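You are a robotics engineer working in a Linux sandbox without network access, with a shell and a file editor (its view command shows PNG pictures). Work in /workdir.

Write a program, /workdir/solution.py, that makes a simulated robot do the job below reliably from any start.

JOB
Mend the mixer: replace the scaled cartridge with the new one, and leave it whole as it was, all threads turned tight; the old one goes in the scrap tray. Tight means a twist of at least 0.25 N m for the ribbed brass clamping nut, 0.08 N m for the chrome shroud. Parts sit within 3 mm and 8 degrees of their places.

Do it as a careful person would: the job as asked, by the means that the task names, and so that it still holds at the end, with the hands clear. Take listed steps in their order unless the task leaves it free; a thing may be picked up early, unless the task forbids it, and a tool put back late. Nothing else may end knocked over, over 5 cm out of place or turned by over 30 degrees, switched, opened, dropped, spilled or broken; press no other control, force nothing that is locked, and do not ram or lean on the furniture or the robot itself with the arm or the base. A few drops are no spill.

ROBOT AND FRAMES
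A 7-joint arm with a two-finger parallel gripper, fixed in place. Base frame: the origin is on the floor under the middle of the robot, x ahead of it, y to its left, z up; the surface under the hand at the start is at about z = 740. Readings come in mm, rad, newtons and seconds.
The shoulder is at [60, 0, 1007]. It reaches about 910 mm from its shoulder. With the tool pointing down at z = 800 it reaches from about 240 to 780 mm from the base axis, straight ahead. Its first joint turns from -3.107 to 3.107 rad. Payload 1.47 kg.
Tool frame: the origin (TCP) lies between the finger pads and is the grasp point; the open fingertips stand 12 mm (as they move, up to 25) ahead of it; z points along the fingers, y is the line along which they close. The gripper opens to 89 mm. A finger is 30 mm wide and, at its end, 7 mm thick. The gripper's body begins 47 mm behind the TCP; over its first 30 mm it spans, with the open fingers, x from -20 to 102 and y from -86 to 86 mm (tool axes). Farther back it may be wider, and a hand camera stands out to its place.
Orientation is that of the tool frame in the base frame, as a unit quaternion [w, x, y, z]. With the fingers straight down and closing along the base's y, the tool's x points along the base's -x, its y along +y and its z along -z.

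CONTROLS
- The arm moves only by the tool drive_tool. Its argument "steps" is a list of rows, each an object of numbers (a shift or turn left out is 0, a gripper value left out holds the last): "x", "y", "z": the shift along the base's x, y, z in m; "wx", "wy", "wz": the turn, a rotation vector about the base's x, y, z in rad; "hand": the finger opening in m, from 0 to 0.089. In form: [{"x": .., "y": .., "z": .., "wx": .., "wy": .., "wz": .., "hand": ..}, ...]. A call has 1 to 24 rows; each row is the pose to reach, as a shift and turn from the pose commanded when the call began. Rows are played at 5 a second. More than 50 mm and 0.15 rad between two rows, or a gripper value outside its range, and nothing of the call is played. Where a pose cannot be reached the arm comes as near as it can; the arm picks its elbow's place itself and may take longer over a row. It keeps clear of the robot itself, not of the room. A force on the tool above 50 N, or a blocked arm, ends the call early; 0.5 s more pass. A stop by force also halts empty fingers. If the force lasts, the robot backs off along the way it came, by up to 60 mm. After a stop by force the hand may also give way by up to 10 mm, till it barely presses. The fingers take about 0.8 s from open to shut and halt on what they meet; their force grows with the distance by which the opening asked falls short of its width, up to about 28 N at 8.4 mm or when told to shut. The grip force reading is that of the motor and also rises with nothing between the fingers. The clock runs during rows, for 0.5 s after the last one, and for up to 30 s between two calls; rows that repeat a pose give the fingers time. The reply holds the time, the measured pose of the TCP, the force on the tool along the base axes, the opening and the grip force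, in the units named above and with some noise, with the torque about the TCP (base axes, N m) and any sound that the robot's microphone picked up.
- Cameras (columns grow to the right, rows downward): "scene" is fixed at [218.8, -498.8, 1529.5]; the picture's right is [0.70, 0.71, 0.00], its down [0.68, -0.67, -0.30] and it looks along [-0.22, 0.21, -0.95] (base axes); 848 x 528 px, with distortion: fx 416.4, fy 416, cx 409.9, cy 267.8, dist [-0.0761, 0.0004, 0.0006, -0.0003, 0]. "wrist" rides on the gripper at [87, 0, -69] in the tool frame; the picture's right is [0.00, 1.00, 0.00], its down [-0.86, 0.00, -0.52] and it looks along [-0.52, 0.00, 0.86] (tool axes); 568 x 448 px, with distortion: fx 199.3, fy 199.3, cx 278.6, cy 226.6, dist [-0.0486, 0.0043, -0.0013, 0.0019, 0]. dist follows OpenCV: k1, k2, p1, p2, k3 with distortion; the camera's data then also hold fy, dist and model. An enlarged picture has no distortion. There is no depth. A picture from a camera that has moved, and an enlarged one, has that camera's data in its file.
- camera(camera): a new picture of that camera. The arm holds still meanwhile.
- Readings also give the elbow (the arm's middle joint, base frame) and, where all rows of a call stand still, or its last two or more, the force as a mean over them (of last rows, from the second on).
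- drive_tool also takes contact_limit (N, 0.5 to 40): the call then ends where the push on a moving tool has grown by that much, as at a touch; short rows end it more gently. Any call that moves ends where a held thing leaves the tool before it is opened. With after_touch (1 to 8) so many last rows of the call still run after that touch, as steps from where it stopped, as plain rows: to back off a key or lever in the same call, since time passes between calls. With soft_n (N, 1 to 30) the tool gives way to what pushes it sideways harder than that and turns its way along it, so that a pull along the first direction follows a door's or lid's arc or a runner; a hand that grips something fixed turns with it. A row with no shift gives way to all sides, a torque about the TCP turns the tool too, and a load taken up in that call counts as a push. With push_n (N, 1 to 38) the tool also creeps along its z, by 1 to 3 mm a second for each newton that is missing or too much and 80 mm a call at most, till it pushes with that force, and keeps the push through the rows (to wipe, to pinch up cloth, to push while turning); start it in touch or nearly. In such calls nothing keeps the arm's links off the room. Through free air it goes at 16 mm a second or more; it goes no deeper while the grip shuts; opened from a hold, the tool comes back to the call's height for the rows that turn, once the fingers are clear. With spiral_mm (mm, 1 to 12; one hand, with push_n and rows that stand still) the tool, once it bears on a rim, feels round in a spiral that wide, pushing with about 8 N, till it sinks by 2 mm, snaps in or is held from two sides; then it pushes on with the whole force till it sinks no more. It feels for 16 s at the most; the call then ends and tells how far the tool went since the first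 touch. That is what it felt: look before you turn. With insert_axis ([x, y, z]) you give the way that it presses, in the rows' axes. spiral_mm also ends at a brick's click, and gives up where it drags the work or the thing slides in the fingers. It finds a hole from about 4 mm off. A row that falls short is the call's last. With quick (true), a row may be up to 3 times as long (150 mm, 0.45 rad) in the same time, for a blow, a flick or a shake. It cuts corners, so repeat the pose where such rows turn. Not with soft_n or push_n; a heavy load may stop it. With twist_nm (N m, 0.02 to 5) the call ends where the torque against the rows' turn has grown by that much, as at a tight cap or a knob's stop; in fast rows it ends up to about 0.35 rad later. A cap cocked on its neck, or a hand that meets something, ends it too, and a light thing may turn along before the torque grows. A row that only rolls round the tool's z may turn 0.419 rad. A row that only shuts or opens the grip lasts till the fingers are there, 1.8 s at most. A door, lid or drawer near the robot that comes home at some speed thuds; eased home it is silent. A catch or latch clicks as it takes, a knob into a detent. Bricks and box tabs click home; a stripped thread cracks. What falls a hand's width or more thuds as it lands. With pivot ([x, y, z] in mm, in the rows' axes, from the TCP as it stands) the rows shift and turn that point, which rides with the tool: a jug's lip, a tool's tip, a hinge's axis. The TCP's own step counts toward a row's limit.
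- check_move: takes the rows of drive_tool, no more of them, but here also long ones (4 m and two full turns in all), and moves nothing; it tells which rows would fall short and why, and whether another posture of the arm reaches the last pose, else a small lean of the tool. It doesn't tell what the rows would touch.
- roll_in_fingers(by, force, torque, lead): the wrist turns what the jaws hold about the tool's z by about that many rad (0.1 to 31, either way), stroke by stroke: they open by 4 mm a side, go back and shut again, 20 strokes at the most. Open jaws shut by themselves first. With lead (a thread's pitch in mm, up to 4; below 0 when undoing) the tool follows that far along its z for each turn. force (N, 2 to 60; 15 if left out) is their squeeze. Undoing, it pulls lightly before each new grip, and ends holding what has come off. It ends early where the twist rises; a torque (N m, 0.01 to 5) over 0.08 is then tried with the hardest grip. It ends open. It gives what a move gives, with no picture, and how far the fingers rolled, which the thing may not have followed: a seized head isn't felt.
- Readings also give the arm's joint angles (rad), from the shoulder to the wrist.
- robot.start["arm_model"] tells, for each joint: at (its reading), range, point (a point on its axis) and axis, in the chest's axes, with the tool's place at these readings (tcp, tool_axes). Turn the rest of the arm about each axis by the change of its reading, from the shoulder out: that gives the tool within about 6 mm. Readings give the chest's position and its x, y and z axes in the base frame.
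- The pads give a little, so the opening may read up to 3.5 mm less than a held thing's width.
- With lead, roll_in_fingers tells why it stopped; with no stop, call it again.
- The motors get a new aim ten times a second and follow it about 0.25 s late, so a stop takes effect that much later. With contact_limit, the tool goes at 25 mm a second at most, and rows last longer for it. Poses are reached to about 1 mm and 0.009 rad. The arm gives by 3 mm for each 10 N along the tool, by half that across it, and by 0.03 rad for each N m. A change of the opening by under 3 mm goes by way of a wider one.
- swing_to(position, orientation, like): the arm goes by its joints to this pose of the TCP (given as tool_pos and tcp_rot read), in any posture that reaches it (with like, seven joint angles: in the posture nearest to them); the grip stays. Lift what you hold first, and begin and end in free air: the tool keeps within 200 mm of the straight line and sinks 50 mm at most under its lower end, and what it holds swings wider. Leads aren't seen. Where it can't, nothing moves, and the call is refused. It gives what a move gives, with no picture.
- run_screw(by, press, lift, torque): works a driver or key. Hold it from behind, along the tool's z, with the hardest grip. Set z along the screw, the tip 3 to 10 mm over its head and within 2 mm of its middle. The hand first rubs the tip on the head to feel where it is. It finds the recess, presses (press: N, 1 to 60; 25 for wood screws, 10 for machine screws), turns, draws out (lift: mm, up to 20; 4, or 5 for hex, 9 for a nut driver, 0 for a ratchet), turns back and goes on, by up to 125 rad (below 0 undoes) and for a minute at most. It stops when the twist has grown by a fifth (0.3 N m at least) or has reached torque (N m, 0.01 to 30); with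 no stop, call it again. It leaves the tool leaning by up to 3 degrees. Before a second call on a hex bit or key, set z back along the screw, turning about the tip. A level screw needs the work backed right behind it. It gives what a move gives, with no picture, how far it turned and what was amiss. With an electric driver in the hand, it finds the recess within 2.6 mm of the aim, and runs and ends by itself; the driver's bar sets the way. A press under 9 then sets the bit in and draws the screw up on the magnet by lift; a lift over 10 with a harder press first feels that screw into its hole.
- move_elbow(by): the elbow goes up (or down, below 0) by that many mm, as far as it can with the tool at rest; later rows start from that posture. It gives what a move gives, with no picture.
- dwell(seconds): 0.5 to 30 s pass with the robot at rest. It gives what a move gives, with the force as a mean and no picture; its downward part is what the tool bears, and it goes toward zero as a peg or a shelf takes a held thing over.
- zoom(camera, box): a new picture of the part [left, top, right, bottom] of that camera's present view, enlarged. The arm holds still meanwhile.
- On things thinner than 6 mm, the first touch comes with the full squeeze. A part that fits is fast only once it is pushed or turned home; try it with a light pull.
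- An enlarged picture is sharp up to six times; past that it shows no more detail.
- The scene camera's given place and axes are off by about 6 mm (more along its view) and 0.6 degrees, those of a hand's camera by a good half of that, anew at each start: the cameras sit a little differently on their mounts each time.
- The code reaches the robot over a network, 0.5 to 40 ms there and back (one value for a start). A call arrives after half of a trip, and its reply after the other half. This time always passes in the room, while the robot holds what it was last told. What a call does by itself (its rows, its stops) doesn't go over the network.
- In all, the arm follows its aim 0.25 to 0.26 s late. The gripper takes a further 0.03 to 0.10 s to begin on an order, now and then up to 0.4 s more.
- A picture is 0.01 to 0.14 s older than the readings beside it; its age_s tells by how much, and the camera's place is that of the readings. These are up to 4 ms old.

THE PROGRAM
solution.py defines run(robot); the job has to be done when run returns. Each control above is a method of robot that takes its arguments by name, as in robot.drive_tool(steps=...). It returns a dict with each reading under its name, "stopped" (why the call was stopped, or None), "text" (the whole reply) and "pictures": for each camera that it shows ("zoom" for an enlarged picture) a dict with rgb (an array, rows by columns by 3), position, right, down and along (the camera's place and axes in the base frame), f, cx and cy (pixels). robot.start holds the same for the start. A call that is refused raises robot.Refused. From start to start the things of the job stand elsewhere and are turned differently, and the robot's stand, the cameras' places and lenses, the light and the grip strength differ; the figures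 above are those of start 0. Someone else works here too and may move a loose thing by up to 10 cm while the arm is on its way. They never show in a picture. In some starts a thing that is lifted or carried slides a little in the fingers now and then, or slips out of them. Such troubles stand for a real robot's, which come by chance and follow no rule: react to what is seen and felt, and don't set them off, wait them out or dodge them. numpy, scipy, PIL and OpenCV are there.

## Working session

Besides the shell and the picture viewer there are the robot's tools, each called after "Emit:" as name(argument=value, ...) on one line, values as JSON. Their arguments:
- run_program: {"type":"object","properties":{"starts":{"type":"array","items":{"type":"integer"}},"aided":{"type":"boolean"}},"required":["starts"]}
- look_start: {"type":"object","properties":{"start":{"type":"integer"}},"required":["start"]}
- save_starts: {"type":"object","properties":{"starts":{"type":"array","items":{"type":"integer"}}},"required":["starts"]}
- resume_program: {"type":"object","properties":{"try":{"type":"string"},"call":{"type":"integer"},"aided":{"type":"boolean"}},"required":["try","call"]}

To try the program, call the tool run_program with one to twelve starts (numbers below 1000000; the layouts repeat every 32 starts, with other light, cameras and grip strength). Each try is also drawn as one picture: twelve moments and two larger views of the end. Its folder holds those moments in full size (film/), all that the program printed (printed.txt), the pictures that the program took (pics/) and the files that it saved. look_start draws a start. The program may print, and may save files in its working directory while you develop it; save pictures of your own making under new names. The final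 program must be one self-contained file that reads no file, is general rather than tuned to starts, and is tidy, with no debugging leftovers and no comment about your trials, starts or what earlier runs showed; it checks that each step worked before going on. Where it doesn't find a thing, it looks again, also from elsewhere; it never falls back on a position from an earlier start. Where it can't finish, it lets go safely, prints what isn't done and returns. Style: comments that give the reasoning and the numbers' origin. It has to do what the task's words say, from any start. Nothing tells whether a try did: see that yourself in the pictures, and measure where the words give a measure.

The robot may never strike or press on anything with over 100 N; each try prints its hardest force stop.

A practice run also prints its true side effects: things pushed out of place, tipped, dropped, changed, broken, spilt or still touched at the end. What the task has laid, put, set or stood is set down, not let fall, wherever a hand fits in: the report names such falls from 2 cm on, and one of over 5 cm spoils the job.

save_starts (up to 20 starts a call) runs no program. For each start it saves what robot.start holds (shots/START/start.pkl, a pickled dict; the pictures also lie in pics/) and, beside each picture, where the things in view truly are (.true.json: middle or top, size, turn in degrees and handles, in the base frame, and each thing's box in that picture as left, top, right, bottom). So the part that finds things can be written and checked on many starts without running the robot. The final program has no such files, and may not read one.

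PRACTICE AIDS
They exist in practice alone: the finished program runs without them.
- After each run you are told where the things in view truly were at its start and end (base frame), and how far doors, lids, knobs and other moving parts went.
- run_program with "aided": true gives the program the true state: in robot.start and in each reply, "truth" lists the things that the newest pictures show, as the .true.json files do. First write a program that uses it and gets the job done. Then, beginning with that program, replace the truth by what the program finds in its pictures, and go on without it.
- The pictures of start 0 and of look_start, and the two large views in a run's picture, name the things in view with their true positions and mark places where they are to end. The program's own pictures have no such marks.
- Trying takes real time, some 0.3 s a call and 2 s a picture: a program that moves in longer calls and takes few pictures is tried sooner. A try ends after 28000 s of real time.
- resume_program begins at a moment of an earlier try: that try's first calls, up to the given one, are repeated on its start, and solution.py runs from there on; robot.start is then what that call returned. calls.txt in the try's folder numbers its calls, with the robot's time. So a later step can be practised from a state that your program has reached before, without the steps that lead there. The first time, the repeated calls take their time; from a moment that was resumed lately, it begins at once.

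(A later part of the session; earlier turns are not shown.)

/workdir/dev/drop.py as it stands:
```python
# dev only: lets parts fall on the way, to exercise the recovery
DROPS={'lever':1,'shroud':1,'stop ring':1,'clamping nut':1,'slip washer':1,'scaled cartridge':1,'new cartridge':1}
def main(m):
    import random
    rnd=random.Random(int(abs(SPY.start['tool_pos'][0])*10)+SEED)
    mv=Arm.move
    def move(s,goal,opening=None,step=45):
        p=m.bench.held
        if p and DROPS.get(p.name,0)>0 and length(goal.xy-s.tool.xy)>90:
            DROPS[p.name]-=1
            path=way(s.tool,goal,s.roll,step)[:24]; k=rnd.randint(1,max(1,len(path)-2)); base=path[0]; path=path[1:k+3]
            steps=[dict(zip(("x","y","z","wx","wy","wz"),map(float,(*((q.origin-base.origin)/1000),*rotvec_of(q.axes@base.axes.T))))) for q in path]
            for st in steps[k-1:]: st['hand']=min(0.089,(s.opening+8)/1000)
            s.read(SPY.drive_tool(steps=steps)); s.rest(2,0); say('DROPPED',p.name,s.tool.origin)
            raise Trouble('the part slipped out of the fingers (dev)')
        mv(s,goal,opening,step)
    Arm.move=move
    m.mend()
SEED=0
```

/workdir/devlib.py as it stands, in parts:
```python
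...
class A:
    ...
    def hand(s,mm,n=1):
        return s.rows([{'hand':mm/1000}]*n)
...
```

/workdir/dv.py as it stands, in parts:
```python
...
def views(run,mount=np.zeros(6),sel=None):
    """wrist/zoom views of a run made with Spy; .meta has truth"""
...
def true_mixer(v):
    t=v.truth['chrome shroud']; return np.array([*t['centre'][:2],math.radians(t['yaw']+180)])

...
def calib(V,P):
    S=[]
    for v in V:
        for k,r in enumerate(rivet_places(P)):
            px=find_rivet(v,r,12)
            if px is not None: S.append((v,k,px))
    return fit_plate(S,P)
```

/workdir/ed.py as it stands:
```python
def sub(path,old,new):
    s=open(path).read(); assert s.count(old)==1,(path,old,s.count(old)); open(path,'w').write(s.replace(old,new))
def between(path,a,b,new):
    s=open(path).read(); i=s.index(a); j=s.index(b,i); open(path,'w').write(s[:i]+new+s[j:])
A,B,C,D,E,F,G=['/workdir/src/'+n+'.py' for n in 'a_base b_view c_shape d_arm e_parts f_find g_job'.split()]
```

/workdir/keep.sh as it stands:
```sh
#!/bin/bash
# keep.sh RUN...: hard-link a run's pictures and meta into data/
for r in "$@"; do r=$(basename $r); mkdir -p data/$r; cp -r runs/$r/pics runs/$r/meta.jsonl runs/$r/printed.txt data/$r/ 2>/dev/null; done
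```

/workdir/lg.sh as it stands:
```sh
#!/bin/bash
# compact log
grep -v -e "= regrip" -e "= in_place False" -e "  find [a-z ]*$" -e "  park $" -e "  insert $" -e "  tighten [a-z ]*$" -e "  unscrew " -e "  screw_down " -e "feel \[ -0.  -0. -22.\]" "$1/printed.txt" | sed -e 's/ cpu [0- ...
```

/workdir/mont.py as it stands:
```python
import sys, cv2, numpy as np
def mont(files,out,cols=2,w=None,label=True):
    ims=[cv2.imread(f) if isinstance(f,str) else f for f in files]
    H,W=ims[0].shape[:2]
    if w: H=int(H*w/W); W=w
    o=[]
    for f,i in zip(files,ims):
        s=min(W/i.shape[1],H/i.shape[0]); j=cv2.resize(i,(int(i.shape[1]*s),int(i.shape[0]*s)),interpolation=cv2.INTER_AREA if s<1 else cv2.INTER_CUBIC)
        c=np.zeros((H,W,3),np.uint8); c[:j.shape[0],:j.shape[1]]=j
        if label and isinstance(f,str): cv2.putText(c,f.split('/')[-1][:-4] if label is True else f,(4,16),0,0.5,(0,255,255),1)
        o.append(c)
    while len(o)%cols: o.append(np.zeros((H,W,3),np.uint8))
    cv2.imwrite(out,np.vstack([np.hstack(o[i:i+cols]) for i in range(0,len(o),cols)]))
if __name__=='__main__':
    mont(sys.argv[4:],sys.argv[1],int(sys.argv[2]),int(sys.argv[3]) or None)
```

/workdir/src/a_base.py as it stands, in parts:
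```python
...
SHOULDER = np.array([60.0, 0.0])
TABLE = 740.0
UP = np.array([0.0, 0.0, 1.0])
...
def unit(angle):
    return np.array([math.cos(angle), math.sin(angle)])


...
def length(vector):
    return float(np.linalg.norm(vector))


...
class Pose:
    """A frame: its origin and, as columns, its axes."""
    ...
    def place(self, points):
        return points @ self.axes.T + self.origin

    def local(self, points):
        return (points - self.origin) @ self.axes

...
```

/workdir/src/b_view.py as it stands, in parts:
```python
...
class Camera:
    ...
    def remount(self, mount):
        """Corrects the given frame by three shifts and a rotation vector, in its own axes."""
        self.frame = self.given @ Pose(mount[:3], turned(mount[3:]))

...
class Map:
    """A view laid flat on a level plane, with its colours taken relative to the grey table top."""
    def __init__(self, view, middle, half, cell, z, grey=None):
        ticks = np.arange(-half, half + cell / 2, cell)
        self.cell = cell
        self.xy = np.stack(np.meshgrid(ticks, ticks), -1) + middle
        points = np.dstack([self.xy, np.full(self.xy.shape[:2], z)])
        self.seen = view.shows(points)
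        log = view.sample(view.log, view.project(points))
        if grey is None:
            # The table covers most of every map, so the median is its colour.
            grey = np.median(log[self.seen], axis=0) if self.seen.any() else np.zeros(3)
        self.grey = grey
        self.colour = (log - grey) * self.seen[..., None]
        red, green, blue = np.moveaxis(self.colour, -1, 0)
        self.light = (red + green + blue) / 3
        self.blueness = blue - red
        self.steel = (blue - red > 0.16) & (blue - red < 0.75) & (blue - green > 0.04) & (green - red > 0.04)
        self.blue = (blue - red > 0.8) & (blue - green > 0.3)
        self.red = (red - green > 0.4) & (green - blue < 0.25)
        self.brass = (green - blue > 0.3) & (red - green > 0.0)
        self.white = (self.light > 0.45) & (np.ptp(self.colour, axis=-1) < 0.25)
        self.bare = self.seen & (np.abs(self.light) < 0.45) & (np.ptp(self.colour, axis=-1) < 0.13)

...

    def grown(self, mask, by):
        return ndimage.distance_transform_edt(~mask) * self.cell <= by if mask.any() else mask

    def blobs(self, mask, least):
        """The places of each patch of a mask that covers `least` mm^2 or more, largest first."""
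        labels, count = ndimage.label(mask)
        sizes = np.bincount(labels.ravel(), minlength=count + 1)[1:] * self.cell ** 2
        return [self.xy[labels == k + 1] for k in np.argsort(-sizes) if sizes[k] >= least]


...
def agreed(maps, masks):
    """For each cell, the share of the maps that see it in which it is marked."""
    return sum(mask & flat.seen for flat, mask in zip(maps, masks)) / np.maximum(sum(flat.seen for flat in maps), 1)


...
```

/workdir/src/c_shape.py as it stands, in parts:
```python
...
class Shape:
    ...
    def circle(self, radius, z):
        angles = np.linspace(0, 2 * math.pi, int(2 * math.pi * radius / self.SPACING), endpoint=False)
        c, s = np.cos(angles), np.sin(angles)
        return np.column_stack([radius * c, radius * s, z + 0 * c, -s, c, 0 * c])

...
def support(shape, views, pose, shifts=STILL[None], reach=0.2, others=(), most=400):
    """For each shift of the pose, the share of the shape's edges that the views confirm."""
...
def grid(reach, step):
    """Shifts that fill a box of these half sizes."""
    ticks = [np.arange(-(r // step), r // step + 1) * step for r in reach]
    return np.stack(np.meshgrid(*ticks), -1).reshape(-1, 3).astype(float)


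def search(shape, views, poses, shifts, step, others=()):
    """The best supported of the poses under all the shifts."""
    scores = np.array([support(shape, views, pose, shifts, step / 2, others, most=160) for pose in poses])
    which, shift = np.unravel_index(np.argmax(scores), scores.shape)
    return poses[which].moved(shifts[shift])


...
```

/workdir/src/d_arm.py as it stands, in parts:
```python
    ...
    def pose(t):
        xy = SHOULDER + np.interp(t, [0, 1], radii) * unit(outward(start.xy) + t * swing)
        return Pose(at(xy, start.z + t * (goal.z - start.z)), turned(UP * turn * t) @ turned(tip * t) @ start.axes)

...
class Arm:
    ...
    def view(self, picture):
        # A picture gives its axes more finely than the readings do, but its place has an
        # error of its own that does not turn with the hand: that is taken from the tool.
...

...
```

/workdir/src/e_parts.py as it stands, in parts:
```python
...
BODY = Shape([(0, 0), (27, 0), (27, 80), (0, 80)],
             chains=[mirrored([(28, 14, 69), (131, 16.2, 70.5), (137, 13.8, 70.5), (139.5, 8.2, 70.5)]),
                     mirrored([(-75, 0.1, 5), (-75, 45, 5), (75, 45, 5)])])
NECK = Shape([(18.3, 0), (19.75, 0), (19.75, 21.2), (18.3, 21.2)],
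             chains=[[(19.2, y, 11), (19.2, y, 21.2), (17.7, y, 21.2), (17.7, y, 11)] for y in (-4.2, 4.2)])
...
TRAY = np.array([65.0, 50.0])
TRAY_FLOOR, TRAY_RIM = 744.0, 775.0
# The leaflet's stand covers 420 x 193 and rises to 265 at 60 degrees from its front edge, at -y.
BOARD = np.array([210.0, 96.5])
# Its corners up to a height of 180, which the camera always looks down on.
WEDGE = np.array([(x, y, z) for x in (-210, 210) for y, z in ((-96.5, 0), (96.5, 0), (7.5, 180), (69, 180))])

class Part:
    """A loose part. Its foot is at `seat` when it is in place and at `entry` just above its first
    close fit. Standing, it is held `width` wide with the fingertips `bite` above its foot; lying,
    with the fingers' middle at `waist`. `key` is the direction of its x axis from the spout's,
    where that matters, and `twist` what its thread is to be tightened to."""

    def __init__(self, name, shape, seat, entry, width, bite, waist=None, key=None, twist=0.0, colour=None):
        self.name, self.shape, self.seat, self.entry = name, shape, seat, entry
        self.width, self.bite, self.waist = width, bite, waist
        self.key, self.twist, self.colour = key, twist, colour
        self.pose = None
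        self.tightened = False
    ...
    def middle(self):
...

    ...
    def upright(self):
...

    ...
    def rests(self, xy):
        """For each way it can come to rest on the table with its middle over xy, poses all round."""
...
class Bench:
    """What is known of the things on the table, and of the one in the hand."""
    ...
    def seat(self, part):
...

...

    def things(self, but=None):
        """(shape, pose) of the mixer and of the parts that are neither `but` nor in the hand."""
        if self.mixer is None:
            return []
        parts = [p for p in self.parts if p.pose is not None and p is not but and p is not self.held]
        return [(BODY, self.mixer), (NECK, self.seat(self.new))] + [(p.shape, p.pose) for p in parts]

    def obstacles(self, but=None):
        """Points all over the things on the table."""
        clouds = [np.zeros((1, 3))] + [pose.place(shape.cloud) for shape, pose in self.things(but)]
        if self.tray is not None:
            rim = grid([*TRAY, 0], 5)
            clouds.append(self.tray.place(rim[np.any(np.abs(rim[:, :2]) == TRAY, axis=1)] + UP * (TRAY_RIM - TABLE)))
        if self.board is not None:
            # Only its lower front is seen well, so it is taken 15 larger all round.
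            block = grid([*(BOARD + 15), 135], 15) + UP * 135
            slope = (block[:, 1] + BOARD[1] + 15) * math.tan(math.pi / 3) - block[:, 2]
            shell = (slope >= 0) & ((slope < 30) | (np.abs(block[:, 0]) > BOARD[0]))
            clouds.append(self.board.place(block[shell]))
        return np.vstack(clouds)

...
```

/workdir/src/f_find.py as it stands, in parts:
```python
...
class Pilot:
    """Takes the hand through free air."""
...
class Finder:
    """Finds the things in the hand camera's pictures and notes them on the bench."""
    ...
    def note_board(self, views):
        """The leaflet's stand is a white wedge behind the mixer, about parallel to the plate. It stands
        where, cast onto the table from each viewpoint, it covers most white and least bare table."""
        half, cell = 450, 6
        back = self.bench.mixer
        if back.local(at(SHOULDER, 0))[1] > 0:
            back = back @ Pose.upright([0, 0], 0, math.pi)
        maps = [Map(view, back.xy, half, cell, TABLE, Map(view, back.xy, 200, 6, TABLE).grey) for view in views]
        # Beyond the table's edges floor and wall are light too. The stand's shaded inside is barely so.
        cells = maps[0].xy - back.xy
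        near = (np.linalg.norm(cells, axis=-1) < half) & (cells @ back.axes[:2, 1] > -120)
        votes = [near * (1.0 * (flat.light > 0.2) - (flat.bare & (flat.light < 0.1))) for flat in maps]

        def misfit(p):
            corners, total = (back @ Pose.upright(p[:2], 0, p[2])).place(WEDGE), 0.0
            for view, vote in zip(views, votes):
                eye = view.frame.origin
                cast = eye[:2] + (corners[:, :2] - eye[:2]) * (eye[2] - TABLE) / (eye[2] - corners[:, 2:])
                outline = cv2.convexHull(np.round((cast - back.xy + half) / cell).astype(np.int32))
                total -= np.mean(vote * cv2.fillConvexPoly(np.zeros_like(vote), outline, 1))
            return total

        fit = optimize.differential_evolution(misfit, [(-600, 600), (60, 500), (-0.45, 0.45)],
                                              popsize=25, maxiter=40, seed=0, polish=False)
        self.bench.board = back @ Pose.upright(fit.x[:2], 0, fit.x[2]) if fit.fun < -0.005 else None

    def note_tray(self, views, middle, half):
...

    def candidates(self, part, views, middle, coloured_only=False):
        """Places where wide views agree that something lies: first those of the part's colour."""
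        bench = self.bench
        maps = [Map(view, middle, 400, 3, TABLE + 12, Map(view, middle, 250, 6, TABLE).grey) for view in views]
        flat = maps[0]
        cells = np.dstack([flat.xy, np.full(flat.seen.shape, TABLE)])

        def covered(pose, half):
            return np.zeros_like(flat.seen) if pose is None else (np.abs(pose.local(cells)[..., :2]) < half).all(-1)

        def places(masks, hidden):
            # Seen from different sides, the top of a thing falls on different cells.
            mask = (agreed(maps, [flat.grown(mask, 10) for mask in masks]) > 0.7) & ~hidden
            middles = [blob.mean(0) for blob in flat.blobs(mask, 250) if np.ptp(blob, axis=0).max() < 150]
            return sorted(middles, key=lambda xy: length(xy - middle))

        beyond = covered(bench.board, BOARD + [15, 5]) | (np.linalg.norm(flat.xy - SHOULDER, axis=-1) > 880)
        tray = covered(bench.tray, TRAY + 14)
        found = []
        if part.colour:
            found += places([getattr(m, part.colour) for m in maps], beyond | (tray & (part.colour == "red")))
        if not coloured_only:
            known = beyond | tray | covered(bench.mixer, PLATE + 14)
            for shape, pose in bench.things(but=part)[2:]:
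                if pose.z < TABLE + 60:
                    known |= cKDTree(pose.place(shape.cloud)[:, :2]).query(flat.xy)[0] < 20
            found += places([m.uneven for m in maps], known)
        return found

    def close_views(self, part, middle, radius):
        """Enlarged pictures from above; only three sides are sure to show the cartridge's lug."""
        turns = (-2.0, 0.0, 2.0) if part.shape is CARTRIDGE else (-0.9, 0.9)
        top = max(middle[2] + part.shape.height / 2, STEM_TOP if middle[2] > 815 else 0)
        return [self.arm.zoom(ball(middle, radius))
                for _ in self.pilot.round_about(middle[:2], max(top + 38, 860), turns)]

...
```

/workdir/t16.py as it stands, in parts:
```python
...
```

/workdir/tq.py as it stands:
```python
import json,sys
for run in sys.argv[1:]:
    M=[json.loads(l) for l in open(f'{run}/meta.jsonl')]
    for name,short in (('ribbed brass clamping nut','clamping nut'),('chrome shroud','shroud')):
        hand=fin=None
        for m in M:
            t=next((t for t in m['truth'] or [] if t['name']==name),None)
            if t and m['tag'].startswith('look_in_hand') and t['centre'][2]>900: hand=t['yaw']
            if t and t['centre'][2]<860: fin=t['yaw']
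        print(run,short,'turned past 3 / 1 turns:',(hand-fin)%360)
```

```bash
cd /workdir; ./keep.sh runs/023_*; ./lg.sh runs/023_start10 | grep -v " turn " | head -150
```

```text
 0.0 #0 survey 
 29.1 #16 = candidates [array([523., 120.])]
 29.1 #16 = survey mixer [614.8 250.5] 90.1 mount [0.5 -2.2 -1.8] tray [761.8 190.5] new [523.1 119.9] board [876.8 571.1] err [-0.2 0.5] 0.1
 29.1 #16 take_off lever True
 43.5 #19 = pick op 43.5 tool [614.7 250.7 900.4] tilt 0 roll -1.40
 46.0 #21 = look_in_hand 0.54 grip [-0.4 0.4 24.5] [615.4 251. 913.2] yaw 89.8 tilt 0.0 | err [0.5 -0.4 1.2] ttilt 3 dyaw -0.2
 53.0 #24 DROPPED lever [466. 250.4 953.6]
lever: the part slipped out of the fingers (dev)
 53.0 #24 free_hand 
 56.3 #26 take_off lever False
 67.3 #32 = candidates [array([478., 240.]), array([457., 300.]), array([638., 385.]), array([667., 400.])]
 77.8 #38 = note lever 0.59 [479.2 238.1 740.] yaw 108.1 tilt 0.0 | err [-0.6 0.3 0.] ttilt 0 dyaw 1.1
 77.8 #38 take_off shroud True
 100.0 #43 = pick op 53.2 tool [615.1 250.5 861.1] tilt 0 roll -0.95
 134.9 #60 = look_in_hand 0.73 grip [1.2 0.6 38.4] [612.8 252.3 913.6] yaw 7.9 tilt 1.7 | err [0.5 0.9 0.7] ttilt 1
 142.0 #63 DROPPED shroud [642.7 118.7 968.7]
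shroud: the part slipped out of the fingers (dev)
 142.0 #63 free_hand 
 145.2 #65 take_off shroud False
 156.1 #71 = candidates [array([726., 263.]), array([827., 219.]), array([516., 350.]), array([594., 392.])]
 167.8 #77 = note shroud 0.13 [726.1 244. 766.1] yaw -63.4 tilt 90.0 | err [188. 619.2 -0.9] ttilt 90
 186.3 #84 = note shroud 0.31 [865.2 203.1 766.1] yaw 17.3 tilt 90.0 | err [313.4 546.1 -0.9] ttilt 90
 200.4 #90 = note shroud 0.06 [506.8 324.5 766.1] yaw 177.0 tilt 90.0 | err [7.8 674.1 -0.9] ttilt 90
 210.4 #94 = note shroud 0.17 [554.8 380.7 766.1] yaw 167.0 tilt 90.0 | err [55.3 725.6 -0.9] ttilt 90
 227.1 #100 = candidates [array([254., 70.]), array([213., 170.]), array([702., 155.]), array([715., 293.]), array([683., 394.]), array([757., 278.])]
 235.0 #104 = note shroud 0.17 [212.7 68. 766.1] yaw 129.6 tilt 90.0 | err [-296. 398.1 -0.9] ttilt 90
 244.4 #108 = note shroud 0.13 [193. 182.4 766.1] yaw -172.3 tilt 90.0 | err [-306.2 537. -0.9] ttilt 90
 256.4 #112 = note shroud 0.45 [708.6 192.5 766.1] yaw 27.5 tilt 90.0 | err [158.6 531. -0.9] ttilt 90
 256.4 #112 take_off stop ring True
 272.5 #117 = pick op 33.6 tool [615. 250.5 887.8] tilt 0 roll 1.82
 275.5 #119 = look_in_hand 0.79 grip [-0.1 0.5 24.3] [614.7 249.8 911.] yaw 90.1 tilt 0.2 | err [-0.3 -0.2 0.5] ttilt 0
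 281.4 #122 DROPPED stop ring [627.6 93.4 954.3]
stop ring: the part slipped out of the fingers (dev)
 281.4 #122 free_hand 
 284.7 #124 take_off stop ring False
 295.7 #130 = candidates [array([622., 127.]), array([824., 225.]), array([622., 127.]), array([523., 356.]), array([602., 393.]), array([522., -300.]), array([239., -87.])]
 303.5 #134 = note stop ring 0.94 [621.5 127.7 740.] yaw 59.5 tilt 0.0 | err [-0.5 -0.3 0.5] ttilt 0
 303.5 #134 take_off clamping nut True
 314.3 #140 = pick op 47.7 tool [615.1 250.2 862.1] tilt 0 roll 1.84
 364.1 #163 = look_in_hand 0.75 grip [0. 0.5 27.6] [615.4 250.8 914.8] yaw 20.0 tilt 0.2 | err [-0.7 0.7 0.4] ttilt 0
 374.1 #166 DROPPED clamping nut [514.9 382.2 956.3]
clamping nut: the part slipped out of the fingers (dev)
 374.1 #166 free_hand 
 377.4 #168 take_off clamping nut False
 388.3 #174 = candidates [array([460., 315.]), array([647., 198.]), array([455., 322.]), array([646., 361.]), array([714., 259.]), array([255., 197.]), array([523., 63.]), array([647., 88.])
 398.2 #180 = note clamping nut 0.88 [461.1 317.2 773.1] yaw -44.6 tilt 180.0 | err [0.1 0.2 0.6] ttilt 180
 398.2 #180 take_off slip washer True
 408.9 #183 = pick op 33.8 tool [615.2 250.5 879.1] tilt 0 roll 0.63
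 412.3 #185 = look_in_hand 0.68 grip [-0.3 0.5 24.9] [615.6 251.2 910.6] yaw 90.1 tilt 0.0 | err [-0.4 -0.8 0.3] ttilt 0
 419.2 #188 DROPPED slip washer [613.5 69.2 956.]
slip washer: the part slipped out of the fingers (dev)
 419.2 #188 free_hand 
 422.5 #190 take_off slip washer False
 434.1 #196 = candidates [array([619., 112.]), array([581., 186.]), array([465., 251.]), array([607., 390.]), array([536., 404.]), array([843., 343.]), array([618., 430.]), array([770., 408.
 444.9 #202 = note slip washer 0.82 [619. 112.3 743.9] yaw -0.6 tilt 8.2 | err [-0. 0.9 -1.4] ttilt 19
 444.9 #202 scrap scaled cartridge True
 455.8 #208 = pick op 23.7 tool [614.9 250.4 881.2] tilt 0 roll 2.19
 465.1 #211 DROPPED scaled cartridge [694.2 171.6 960.1]
scaled cartridge: the part slipped out of the fingers (dev)
 465.1 #211 free_hand 
 468.3 #213 scrap scaled cartridge False
 482.2 #219 = candidates [array([807., 250.]), array([521., 225.]), array([563., 348.]), array([595., 376.]), array([554., 393.]), array([580., 430.]), array([422., 346.])]
 495.9 #227 = note scaled cartridge 0.20 [767.3 266. 757.6] yaw -148.1 tilt 90.0 | err [96.1 56.8 -19.9] ttilt 0 dyaw -37.1
 516.2 #234 = note scaled cartridge 0.14 [494.6 240.4 740.] yaw 89.7 tilt 0.0 | err [-195.4 62.9 -0.5] ttilt 0 dyaw -159.3
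 537.4 #240 = note scaled cartridge 0.14 [554.2 328.5 757.5] yaw 81.0 tilt 90.0 | err [-100.6 144.7 -19.8] ttilt 0 dyaw -168.0
 553.8 #246 = note scaled cartridge 0.14 [607.2 350.1 740.] yaw -74.0 tilt 0.0 | err [-82.4 169.6 -0.5] ttilt 0 dyaw 37.0
 577.3 #253 = candidates [array([717., 122.]), array([740., 271.])]
 595.8 #263 = note scaled cartridge 0.18 [760.7 122. 757.6] yaw -139.5 tilt 90.0 | err [46.7 -30.8 -17.7] ttilt 0 dyaw -28.5
 623.5 #274 = note scaled cartridge 0.16 [692.1 232.6 757.4] yaw 120.8 tilt 90.0 | err [32.6 71.8 -17.1] ttilt 0 dyaw -128.2
 651.3 #282 = candidates [array([497., 155.]), array([502., 294.]), array([524., -357.]), array([420., 299.]), array([576., 360.]), array([810., 343.]), array([440., 367.])]
 663.7 #288 = note scaled cartridge 0.16 [531.8 104.5 757.4] yaw -139.6 tilt 90.0 | err [-182.2 -48.3 -19.4] ttilt 0 dyaw -28.6
 686.2 #294 = note scaled cartridge 0.20 [455.6 289.2 757.2] yaw 140.6 tilt 90.0 | err [-211.9 137.6 -17.3] ttilt 0 dyaw -108.4
 713.8 #302 = note scaled cartridge 0.26 [547.9 -366.1 757.2] yaw 68.5 tilt 90.0 | err [-174.7 -530.9 -19.5] ttilt 0 dyaw 179.5
 736.3 #309 = note scaled cartridge 0.22 [460.7 327.5 757.5] yaw 150.6 tilt 90.0 | err [-247.4 117.9 -17.1] ttilt 0 dyaw -98.4
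 755.0 #315 = candidates [array([429., 272.]), array([645., 366.]), array([668., 354.]), array([716., 264.]), array([533., 67.]), array([224., 54.]), array([715., 108.]), array([818., 244.])
 766.7 #321 = note scaled cartridge 0.24 [469.4 320.2 757.5] yaw -38.5 tilt 90.0 | err [-241.6 112.6 -19.3] ttilt 0 dyaw 72.5
 779.8 #328 = note scaled cartridge 0.15 [625. 377.4 740.] yaw -92.0 tilt 0.0 | err [-65.1 196.9 -0.5] ttilt 0 dyaw 19.0
 791.6 #335 = note scaled cartridge 0.21 [643.4 295.4 757.5] yaw 1.2 tilt 90.0 | err [-45.8 152. -18.4] ttilt 0 dyaw 112.2
 813.4 #346 = note scaled cartridge 0.17 [700.7 214.3 757.3] yaw 131.5 tilt 90.0 | err [36.5 59.8 -17.9] ttilt 0 dyaw -117.5
 835.8 #352 = candidates [array([807., 251.]), array([729., 265.]), array([555., 335.]), array([593., 399.]), array([482., 117.]), array([503., 292.]), array([554., 399.])]
 844.5 #361 = note scaled cartridge 0.19 [608.4 418.6 757.5] yaw -169.8 tilt 90.0 | err [-76.8 204.4 -18.5] ttilt 0 dyaw -58.8
 859.6 #368 = candidates [array([630., 578.]), array([597., 385.]), array([707., 256.]), array([504., 297.]), array([549., 234.]), array([415., 368.]), array([520., 232.]), array([385., 396.
Traceback (most recent call last):
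 File "solution.py", line 1601, in run
 try: main(M[0])
 ~~~~^^^^^^
 File "solution.py", line 1622, in main
 m.mend()
 ~~~~~~^^
 File "solution.py", line 1509, in mend
 self.see_through(*steps[0][1:])
 ~~~~~~~~~~~~~~~~^^^^^^^^^^^^^^^
 File "solution.py", line 1492, in see_through
 if step(part, attempt == 0):
 ~~~~^^^^^^^^^^^^^^^^^^^^
 File "solution.py", line 1554, in g
 try: r=f(self,*a,**k)
 ~^^^^^^^^^^^^^
 File "solution.py", line 1424, in scrap
 self.finder.find(part)
 ~~~~~~~~~~~~~~~~^^^^^^
 File "solution.py", line 1554, in g
 try: r=f(self,*a,**k)
 ~^^^^^^^^^^^^^
 File "solution.py", line 1093, in find
 if self.look_on_table(part, xy):
 ~~~~~~~~~~~~~~~~~~^^^^^^^^^^
 File "solution.py", line 1043, in look_on_table
 fit = best_fit(shape, views, poses, [24, 24, 0], [3, 3, 0, 0, 0, turn], others=others)
 File "solution.py", line 482, in best_fit
 pose = search(shape, views, guesses, grid(reach, step) @ axes.T, step, others)
 File "solution.py", line 426, in search
 scores = np.array([support(shape, views, pose, shifts, step / 2, others, most=160) for pose in poses])
 ~~~~~~~^^^^^^^^^^^^^^^^^^^^^^^^^^^^^^^^^^^^^^^^^^^^^^^^^^^^^^^^
 File "solution.py", line 413, in support
 total += saturated(edge_strength(view, pixels, normals, blur_for(view, pose, reach))).sum(1)
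 ~~~~~~~~~~~~~^^^^^^^^^^^^^^^^^^^^^^^^^^^^^^^^^^^^^^^^^^^^^^^^^^^^
 File "solution.py", line 389, in edge_strength
 du, dv = (view.sample(slope, pixels) for slope in view.slopes(blur))
 ^^^^^^
 File "solution.py", line 389, in <genexpr>
 du, dv = (view.sample(slope, pixels) for slope in view.slopes(blur))
 ~~~~~~~~~~~^^^^^^^^^^^^^^^
 File "solution.py", line 155, in sample
 rows = pixels.reshape(-1, pixels.shape[-2], 2).astype(np.float32)
 ~~~~~~~~~~~~~~^^^^^^^^^^^^^^^^^^^^^^^^^
ValueError: cannot reshape array of size 0 into shape (0,2)
 863.6 #375 end
```

```bash
cd /workdir
python3 - <<'EOF'
from ed import *
sub(B,"""        rows = pixels.reshape(-1, pixels.shape[-2], 2).astype(np.float32)
        values = cv2.remap(image, rows, None, cv2.INTER_LINEAR, borderMode=cv2.BORDER_REPLICATE) if rows.size else rows
        return values.reshape(*pixels.shape[:-1], 3)
""","""        if not pixels.size:
            return np.zeros((*pixels.shape[:-1], 3))
        rows = pixels.reshape(-1, pixels.shape[-2], 2).astype(np.float32)
        values = cv2.remap(image, rows, None, cv2.INTER_LINEAR, borderMode=cv2.BORDER_REPLICATE)
        return values.reshape(*pixels.shape[:-1], 3)
""")
sub(B,"        self.cell = cell\n","        self.cell, self.z, self.eye = cell, z, view.frame.origin\n")
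sub(B,"    def grown(self, mask, by):",'''    def behind(self, points):
        """The cells that a convex thing with these corners hides."""
        drop = np.maximum(self.eye[2] - points[:, 2:], 20)
        cast = self.eye[:2] + (points[:, :2] - self.eye[:2]) * (self.eye[2] - self.z) / drop
        outline = cv2.convexHull(np.round((cast - self.xy[0, 0]) / self.cell).astype(np.int32))
        return cv2.fillConvexPoly(np.zeros(self.seen.shape, np.uint8), outline, 1) > 0

    def grown(self, mask, by):''')
between(F,"        def misfit(p):","        fit = optimize.diff",'''        def misfit(p):
            corners = (back @ Pose.upright(p[:2], 0, p[2])).place(WEDGE)
            return -sum(np.mean(vote * flat.behind(corners)) for flat, vote in zip(maps, votes))

''')
between(E,"# Its corners up to","\n\n\nclass Part",'''WEDGE = np.array([(x, y, z) for x in (-210, 210) for y, z in ((-96.5, 0), (96.5, 0), (56.5, 265))])''')
between(F,"    def candidates(self","    def close_views(",'''    def explained(self, flat, part):
        """The cells of a map that are taken up by known things other than the part."""
        bench, body = self.bench, BODY.cloud
        # Column, spout and plate; a colour shows well enough against the plate.
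        pieces = [np.hypot(body[:, 0], body[:, 1]) < 28, body[:, 2] > 60] + ([] if part.colour else [body[:, 2] < 10])
        clouds = [bench.mixer.place(body[piece]) for piece in pieces]
        clouds += [pose.place(shape.cloud) for shape, pose in bench.things(but=part)[1:]]
        clouds += [bench.board.place(WEDGE)] if bench.board else []
        taken = np.any([flat.behind(cloud) for cloud in clouds], axis=0)
        if bench.tray and part.colour in (None, "red"):
            taken |= flat.red & flat.behind(bench.tray.place(grid([1, 1, 1], 1) * [*(TRAY + 8), 18] + UP * 18))
        return flat.grown(taken, 9)

    def candidates(self, part, views, middle):
        """Places, likeliest first, where wide views agree on something new of the part's colour, or of any."""
        maps = [Map(view, middle, 450, 3, TABLE + 12, self.grey) for view in views]
        for flat in maps:
            flat.seen &= ~self.explained(flat, part)
        # Seen from different sides, the top of a thing falls on different cells.
        masks = [flat.grown(getattr(flat, part.colour or "uneven") & flat.seen, 10) for flat in maps]
        mask = (agreed(maps, masks) > 0.7) & (np.linalg.norm(maps[0].xy - SHOULDER, axis=-1) < 880)
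        places = [blob.mean(0) for blob in maps[0].blobs(mask, 400) if np.ptp(blob, axis=0).max() < 200]
        fits = []
        for xy in sorted(places, key=lambda xy: length(xy - middle))[:10]:
            others = self.bench.things(but=part, near=xy)
            poses = [search(part.shape, views, poses[::2], grid([30, 30, 0], 3), 3, others) for poses in part.rests(xy)]
            fits.append(max(((support(part.shape, views, pose, others=others)[0], pose) for pose in poses
                             if self.bench.has_room(part, pose)), key=lambda fit: fit[0], default=(0, None)))
        self.dbg = fits
        return [pose.place(part.shape.middle)[:2] for score, pose in sorted(fits, key=lambda fit: -fit[0]) if score > 0.25]

''')
sub(E,'''    def things(self, but=None):
        """(shape, pose) of the mixer and of the parts that are neither `but` nor in the hand."""
''','''    def things(self, but=None, near=None):
        """(shape, pose) of the mixer and of the parts that are neither `but` nor in the hand."""
''')
sub(E,"""        return [(BODY, self.mixer), (NECK, self.seat(self.new))] + [(p.shape, p.pose) for p in parts]
""",'''        things = [(BODY, self.mixer), (NECK, self.seat(self.new))] + [(p.shape, p.pose) for p in parts]
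        return [thing for thing in things if near is None or length(thing[1].xy - near) < 130]

    def has_room(self, part, pose):
        """False where the part would have the mixer or the tray's wall right inside it."""
        walls = [self.mixer.place(BODY.cloud)] + ([self.tray.place(TRAY_WALL)] if self.tray else [])
        points, shape = pose.local(np.vstack(walls)), part.shape
        inside = np.hypot(points[:, 0], points[:, 1]) < np.interp(points[:, 2], [3, 4, 25, shape.height - 3], [0, *[shape.radius - 7] * 2, 6], right=0)
        return inside.sum() < 3
''')
between(E,"            rim = grid([*TRAY, 0], 5)","        if self.board is not None:","            clouds.append(self.tray.place(TRAY_WALL))\n")
sub(E,"TRAY_FLOOR, TRAY_RIM = 744.0, 775.0\n","TRAY_FLOOR, TRAY_RIM = 744.0, 775.0\nTRAY_WALL = np.array([p + UP * 25 for p in grid([*TRAY, 10], 5) if np.any(np.abs(p[:2]) == TRAY)])\n")
sub(E,"Only its lower front is seen well, so it is taken 15 larger all round.","It is found to about 10 mm, so it is taken 15 larger all round.")
EOF
cat > t19.py <<'EOF'
from dv import *
import time
NAMES={'lever':'chrome mixer lever','shroud':'chrome shroud','clamping nut':'ribbed brass clamping nut','stop ring':'red stop ring','slip washer':'white slip washer','scaled cartridge':'scaled cartridge','new cartridge':'new cartridge'}
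class A: pass
def setup(run):
    V0=views(run,sel=lambda i,f,m:0<i<11); P=true_mixer(V0[0]); p,mount,off=calib([v for v in V0 if v.zoomed],P)
    W=[v for v in V0 if not v.zoomed]
    for v in W: v.remount(mount)
    b=Bench(); b.mixer=Pose.upright(p[:2],740,p[2]); f=Finder(Pilot(A(),b)); f.grey=Map(W[0],p[:2],200,6,740).grey
    f.note_board(W); f.note_tray(W,p[:2],450)
    return b,f,mount
def from_truth(b,T):
    for q in b.parts:
        t=T.get(NAMES[q.name])
        if not t: q.pose=b.seat(q); continue
        c=np.array(t['centre'],float); yaw=math.radians(t['yaw'])
        if q is b.lever: q.pose=Pose.upright(c[:2]+28.6*unit(yaw),c[2]-16,yaw+math.pi)
        else: q.pose=Pose.upright(c[:2],c[2]-q.shape.middle[2],yaw)
if __name__=='__main__':
  run=sys.argv[1]; b,f,mount=setup(run)
  V=views(run,mount,sel=lambda i,fn,m:m['tag'].startswith('find ') and 'wrist' in fn)
  print(len(V))
  for k in range(0,len(V),3):
    W=V[k:k+3]; T=W[-1].truth; mid=np.mean([v.tool.xy for v in W],0); from_truth(b,T)
    print('station',mid,W[0].meta['n'])
    for q in b.parts:
        if q.pose.z>790 or (len(sys.argv)>2 and q.name not in sys.argv[2:]): continue
        true=q.middle[:2] if q is not b.lever else np.array(T[NAMES[q.name]]['centre'][:2]); t0=time.time()
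        f.candidates(q,W,mid); fits=sorted(f.dbg,key=lambda x:-x[0])
        print(f'  {q.name:17s} d={length(true-mid):4.0f}',' '.join(f"{s:.2f}{'*' if p is not None and length(p.place(q.shape.middle)[:2]-q.middle[:2])<20 else ''}" for s,p in fits),f'{time.time()-t0:.0f}s')
EOF
python3 t16.py | head -4; timeout 560 python3 t19.py 023_start10
```

```text
016_start10 board [0.31 7.63] -1 corner [5.75 0.47 0.  ] [ 104.72 -157.85    0.  ] 1.7s
016_start18 [ 610.76 -856.67] 2.2s
016_start19 board [-4.37 11.96] -1 corner [6.86 7.43 0.  ] [ 163.49 -149.54    0.  ] 1.6s
016_start2 board [0.09 7.97] 1 corner [ 1.77 -9.97  0.  ] [  43.54 -238.12    0.  ] 2.2s
36
station [466.13 250.23] 28
  lever             d=  16 0.63* 0.52 0.34 18s
  new cartridge     d= 144 0.73* 5s
station [643.6 118.8] 67
  lever             d= 226 0.70* 0.42 15s
  shroud            d= 484 0.62 0.41 3s
  new cartridge     d= 123 0.66* 5s
station [377.87 143.93] 96
  lever             d= 153 0.71* 0.56 0.56 18s
  shroud            d= 517 0.62 0.48 0.39 4s
  new cartridge     d= 146 0.68* 5s
station [626.47  92.1 ] 126
  lever             d= 233 0.70* 0.39 15s
  shroud            d= 454 0.61 0.58 0.27 5s
  stop ring         d=  36 0.89* 0s
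  new cartridge     d= 108 0.67* 5s
station [514.93 382.97] 170
  lever             d= 132 0.68* 0.59 0.54 0.36 23s
  shroud            d= 734 0.46 0.35 3s
  stop ring         d= 277  0s
  clamping nut      d=  85 0.84* 2s
  new cartridge     d= 266 0.70* 4s
station [613.17  69.13] 192
  lever             d= 241 0.68* 0.34 12s
  shroud            d= 429 0.63 0.14 3s
  stop ring         d=  60 0.98* 0s
  clamping nut      d= 291 0.79* 1s
  slip washer       d=  42 0.94* 0s
  new cartridge     d= 104 0.66* 6s
station [694.03 171.73] 215
  lever             d= 245 0.64* 8s
  shroud            d= 549  0s
  stop ring         d=  84 0.90* 0s
  clamping nut      d= 275 0.90* 2s
  slip washer       d=  97 0.93* 0s
  scaled cartridge  d=   8 0.66* 7s
  new cartridge     d= 181 0.68* 6s
station [377.9  143.37] 249
  lever             d= 146 0.75* 0.58 0.56 14s
  shroud            d= 516 0.55 0.42 0.41 3s
  stop ring         d= 245 0.92* 0s
  clamping nut      d= 192 0.78* 2s
  slip washer       d= 243 0.88* 0.39 0.30 0.19 1s
  scaled cartridge  d= 314 0.65* 0.43 0.40 10s
  new cartridge     d= 146 0.69* 6s
station [627.77  -9.43] 278
  lever             d= 314 0.73* 0.71 0.46 16s
  shroud            d= 356 0.61* 0.51 2s
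  stop ring         d= 138  0s
  clamping nut      d= 367 0.81* 1s
  slip washer       d= 121 0.94* 0s
  scaled cartridge  d= 198 0.57* 0.44 0.35 10s
  new cartridge     d= 165 0.64* 6s
station [429.  432.5] 311
  lever             d= 176 0.66* 0.63 0.53 0.37 27s
  shroud            d= 789 0.62 0.47 0.31 5s
  stop ring         d= 361 0.70* 0s
  clamping nut      d= 120 0.86* 2s
  slip washer       d= 373 0.50 0s
  scaled cartridge  d= 364 0.50 0.43 0.40 0.26 13s
  new cartridge     d= 329 0.64* 5s
station [718.53 120.27] 348
  lever             d= 289 0.68* 0.58 11s
  shroud            d= 509 0.56* 2s
  stop ring         d=  97 0.95* 0s
  clamping nut      d= 324 0.88* 1s
  slip washer       d= 100 0.95* 0s
  scaled cartridge  d=  65 0.58* 0.44 7s
  new cartridge     d= 198 0.65* 5s
station [617.8  351.03] 363
  lever             d= 177 0.63* 0.62 0.44 0.38 26s
  shroud            d= 708 0.56 0.28 0.28 3s
  stop ring         d= 223 0.79* 1s
  clamping nut      d= 160 0.83* 2s
  slip washer       d= 240  0s
  scaled cartridge  d= 187 0.46* 0.40 0.27 0.15 12s
  new cartridge     d= 253 0.74* 3s
```

```bash
cd /workdir && cat > t20.py <<'EOF'
from t19 import *
run='023_start10'; b,f,mount=setup(run)
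V=views(run,mount,sel=lambda i,fn,m:m['tag'].startswith('find ') and 'wrist' in fn)
ims=[]
for k,q in ((6,b.shroud),(27,b.old)):
    W=V[k:k+3]; T=W[-1].truth; mid=np.mean([v.tool.xy for v in W],0); from_truth(b,T)
    f.candidates(q,W,mid)
    for v in W:
        m=Map(v,mid,450,2,752,f.grey); im=np.clip(110+m.colour[...,::-1]*110,0,255).astype(np.uint8).copy()
        e=f.explained(m,q); im[e]=im[e]//2+np.array([60,0,0],np.uint8)
        m3=Map(v,mid,450,3,752,f.grey); u=cv2.resize((m3.uneven&~f.explained(m3,q)).astype(np.uint8),m.seen.shape)>0; im[u]=(0,255,255)
        for s,p in f.dbg:
            if p: c=tuple(((p.place(q.shape.middle)[:2]-mid+450)/2).astype(int).tolist()); cv2.circle(im,c,14,(0,255,0)); cv2.putText(im,f'{s:.2f}',(c[0]+14,c[1]),0,.45,(0,255,0))
        ims.append(im)
mont(ims,'v/a.png',3,560)
EOF
python3 t20.py
```

```text
(no output)
```

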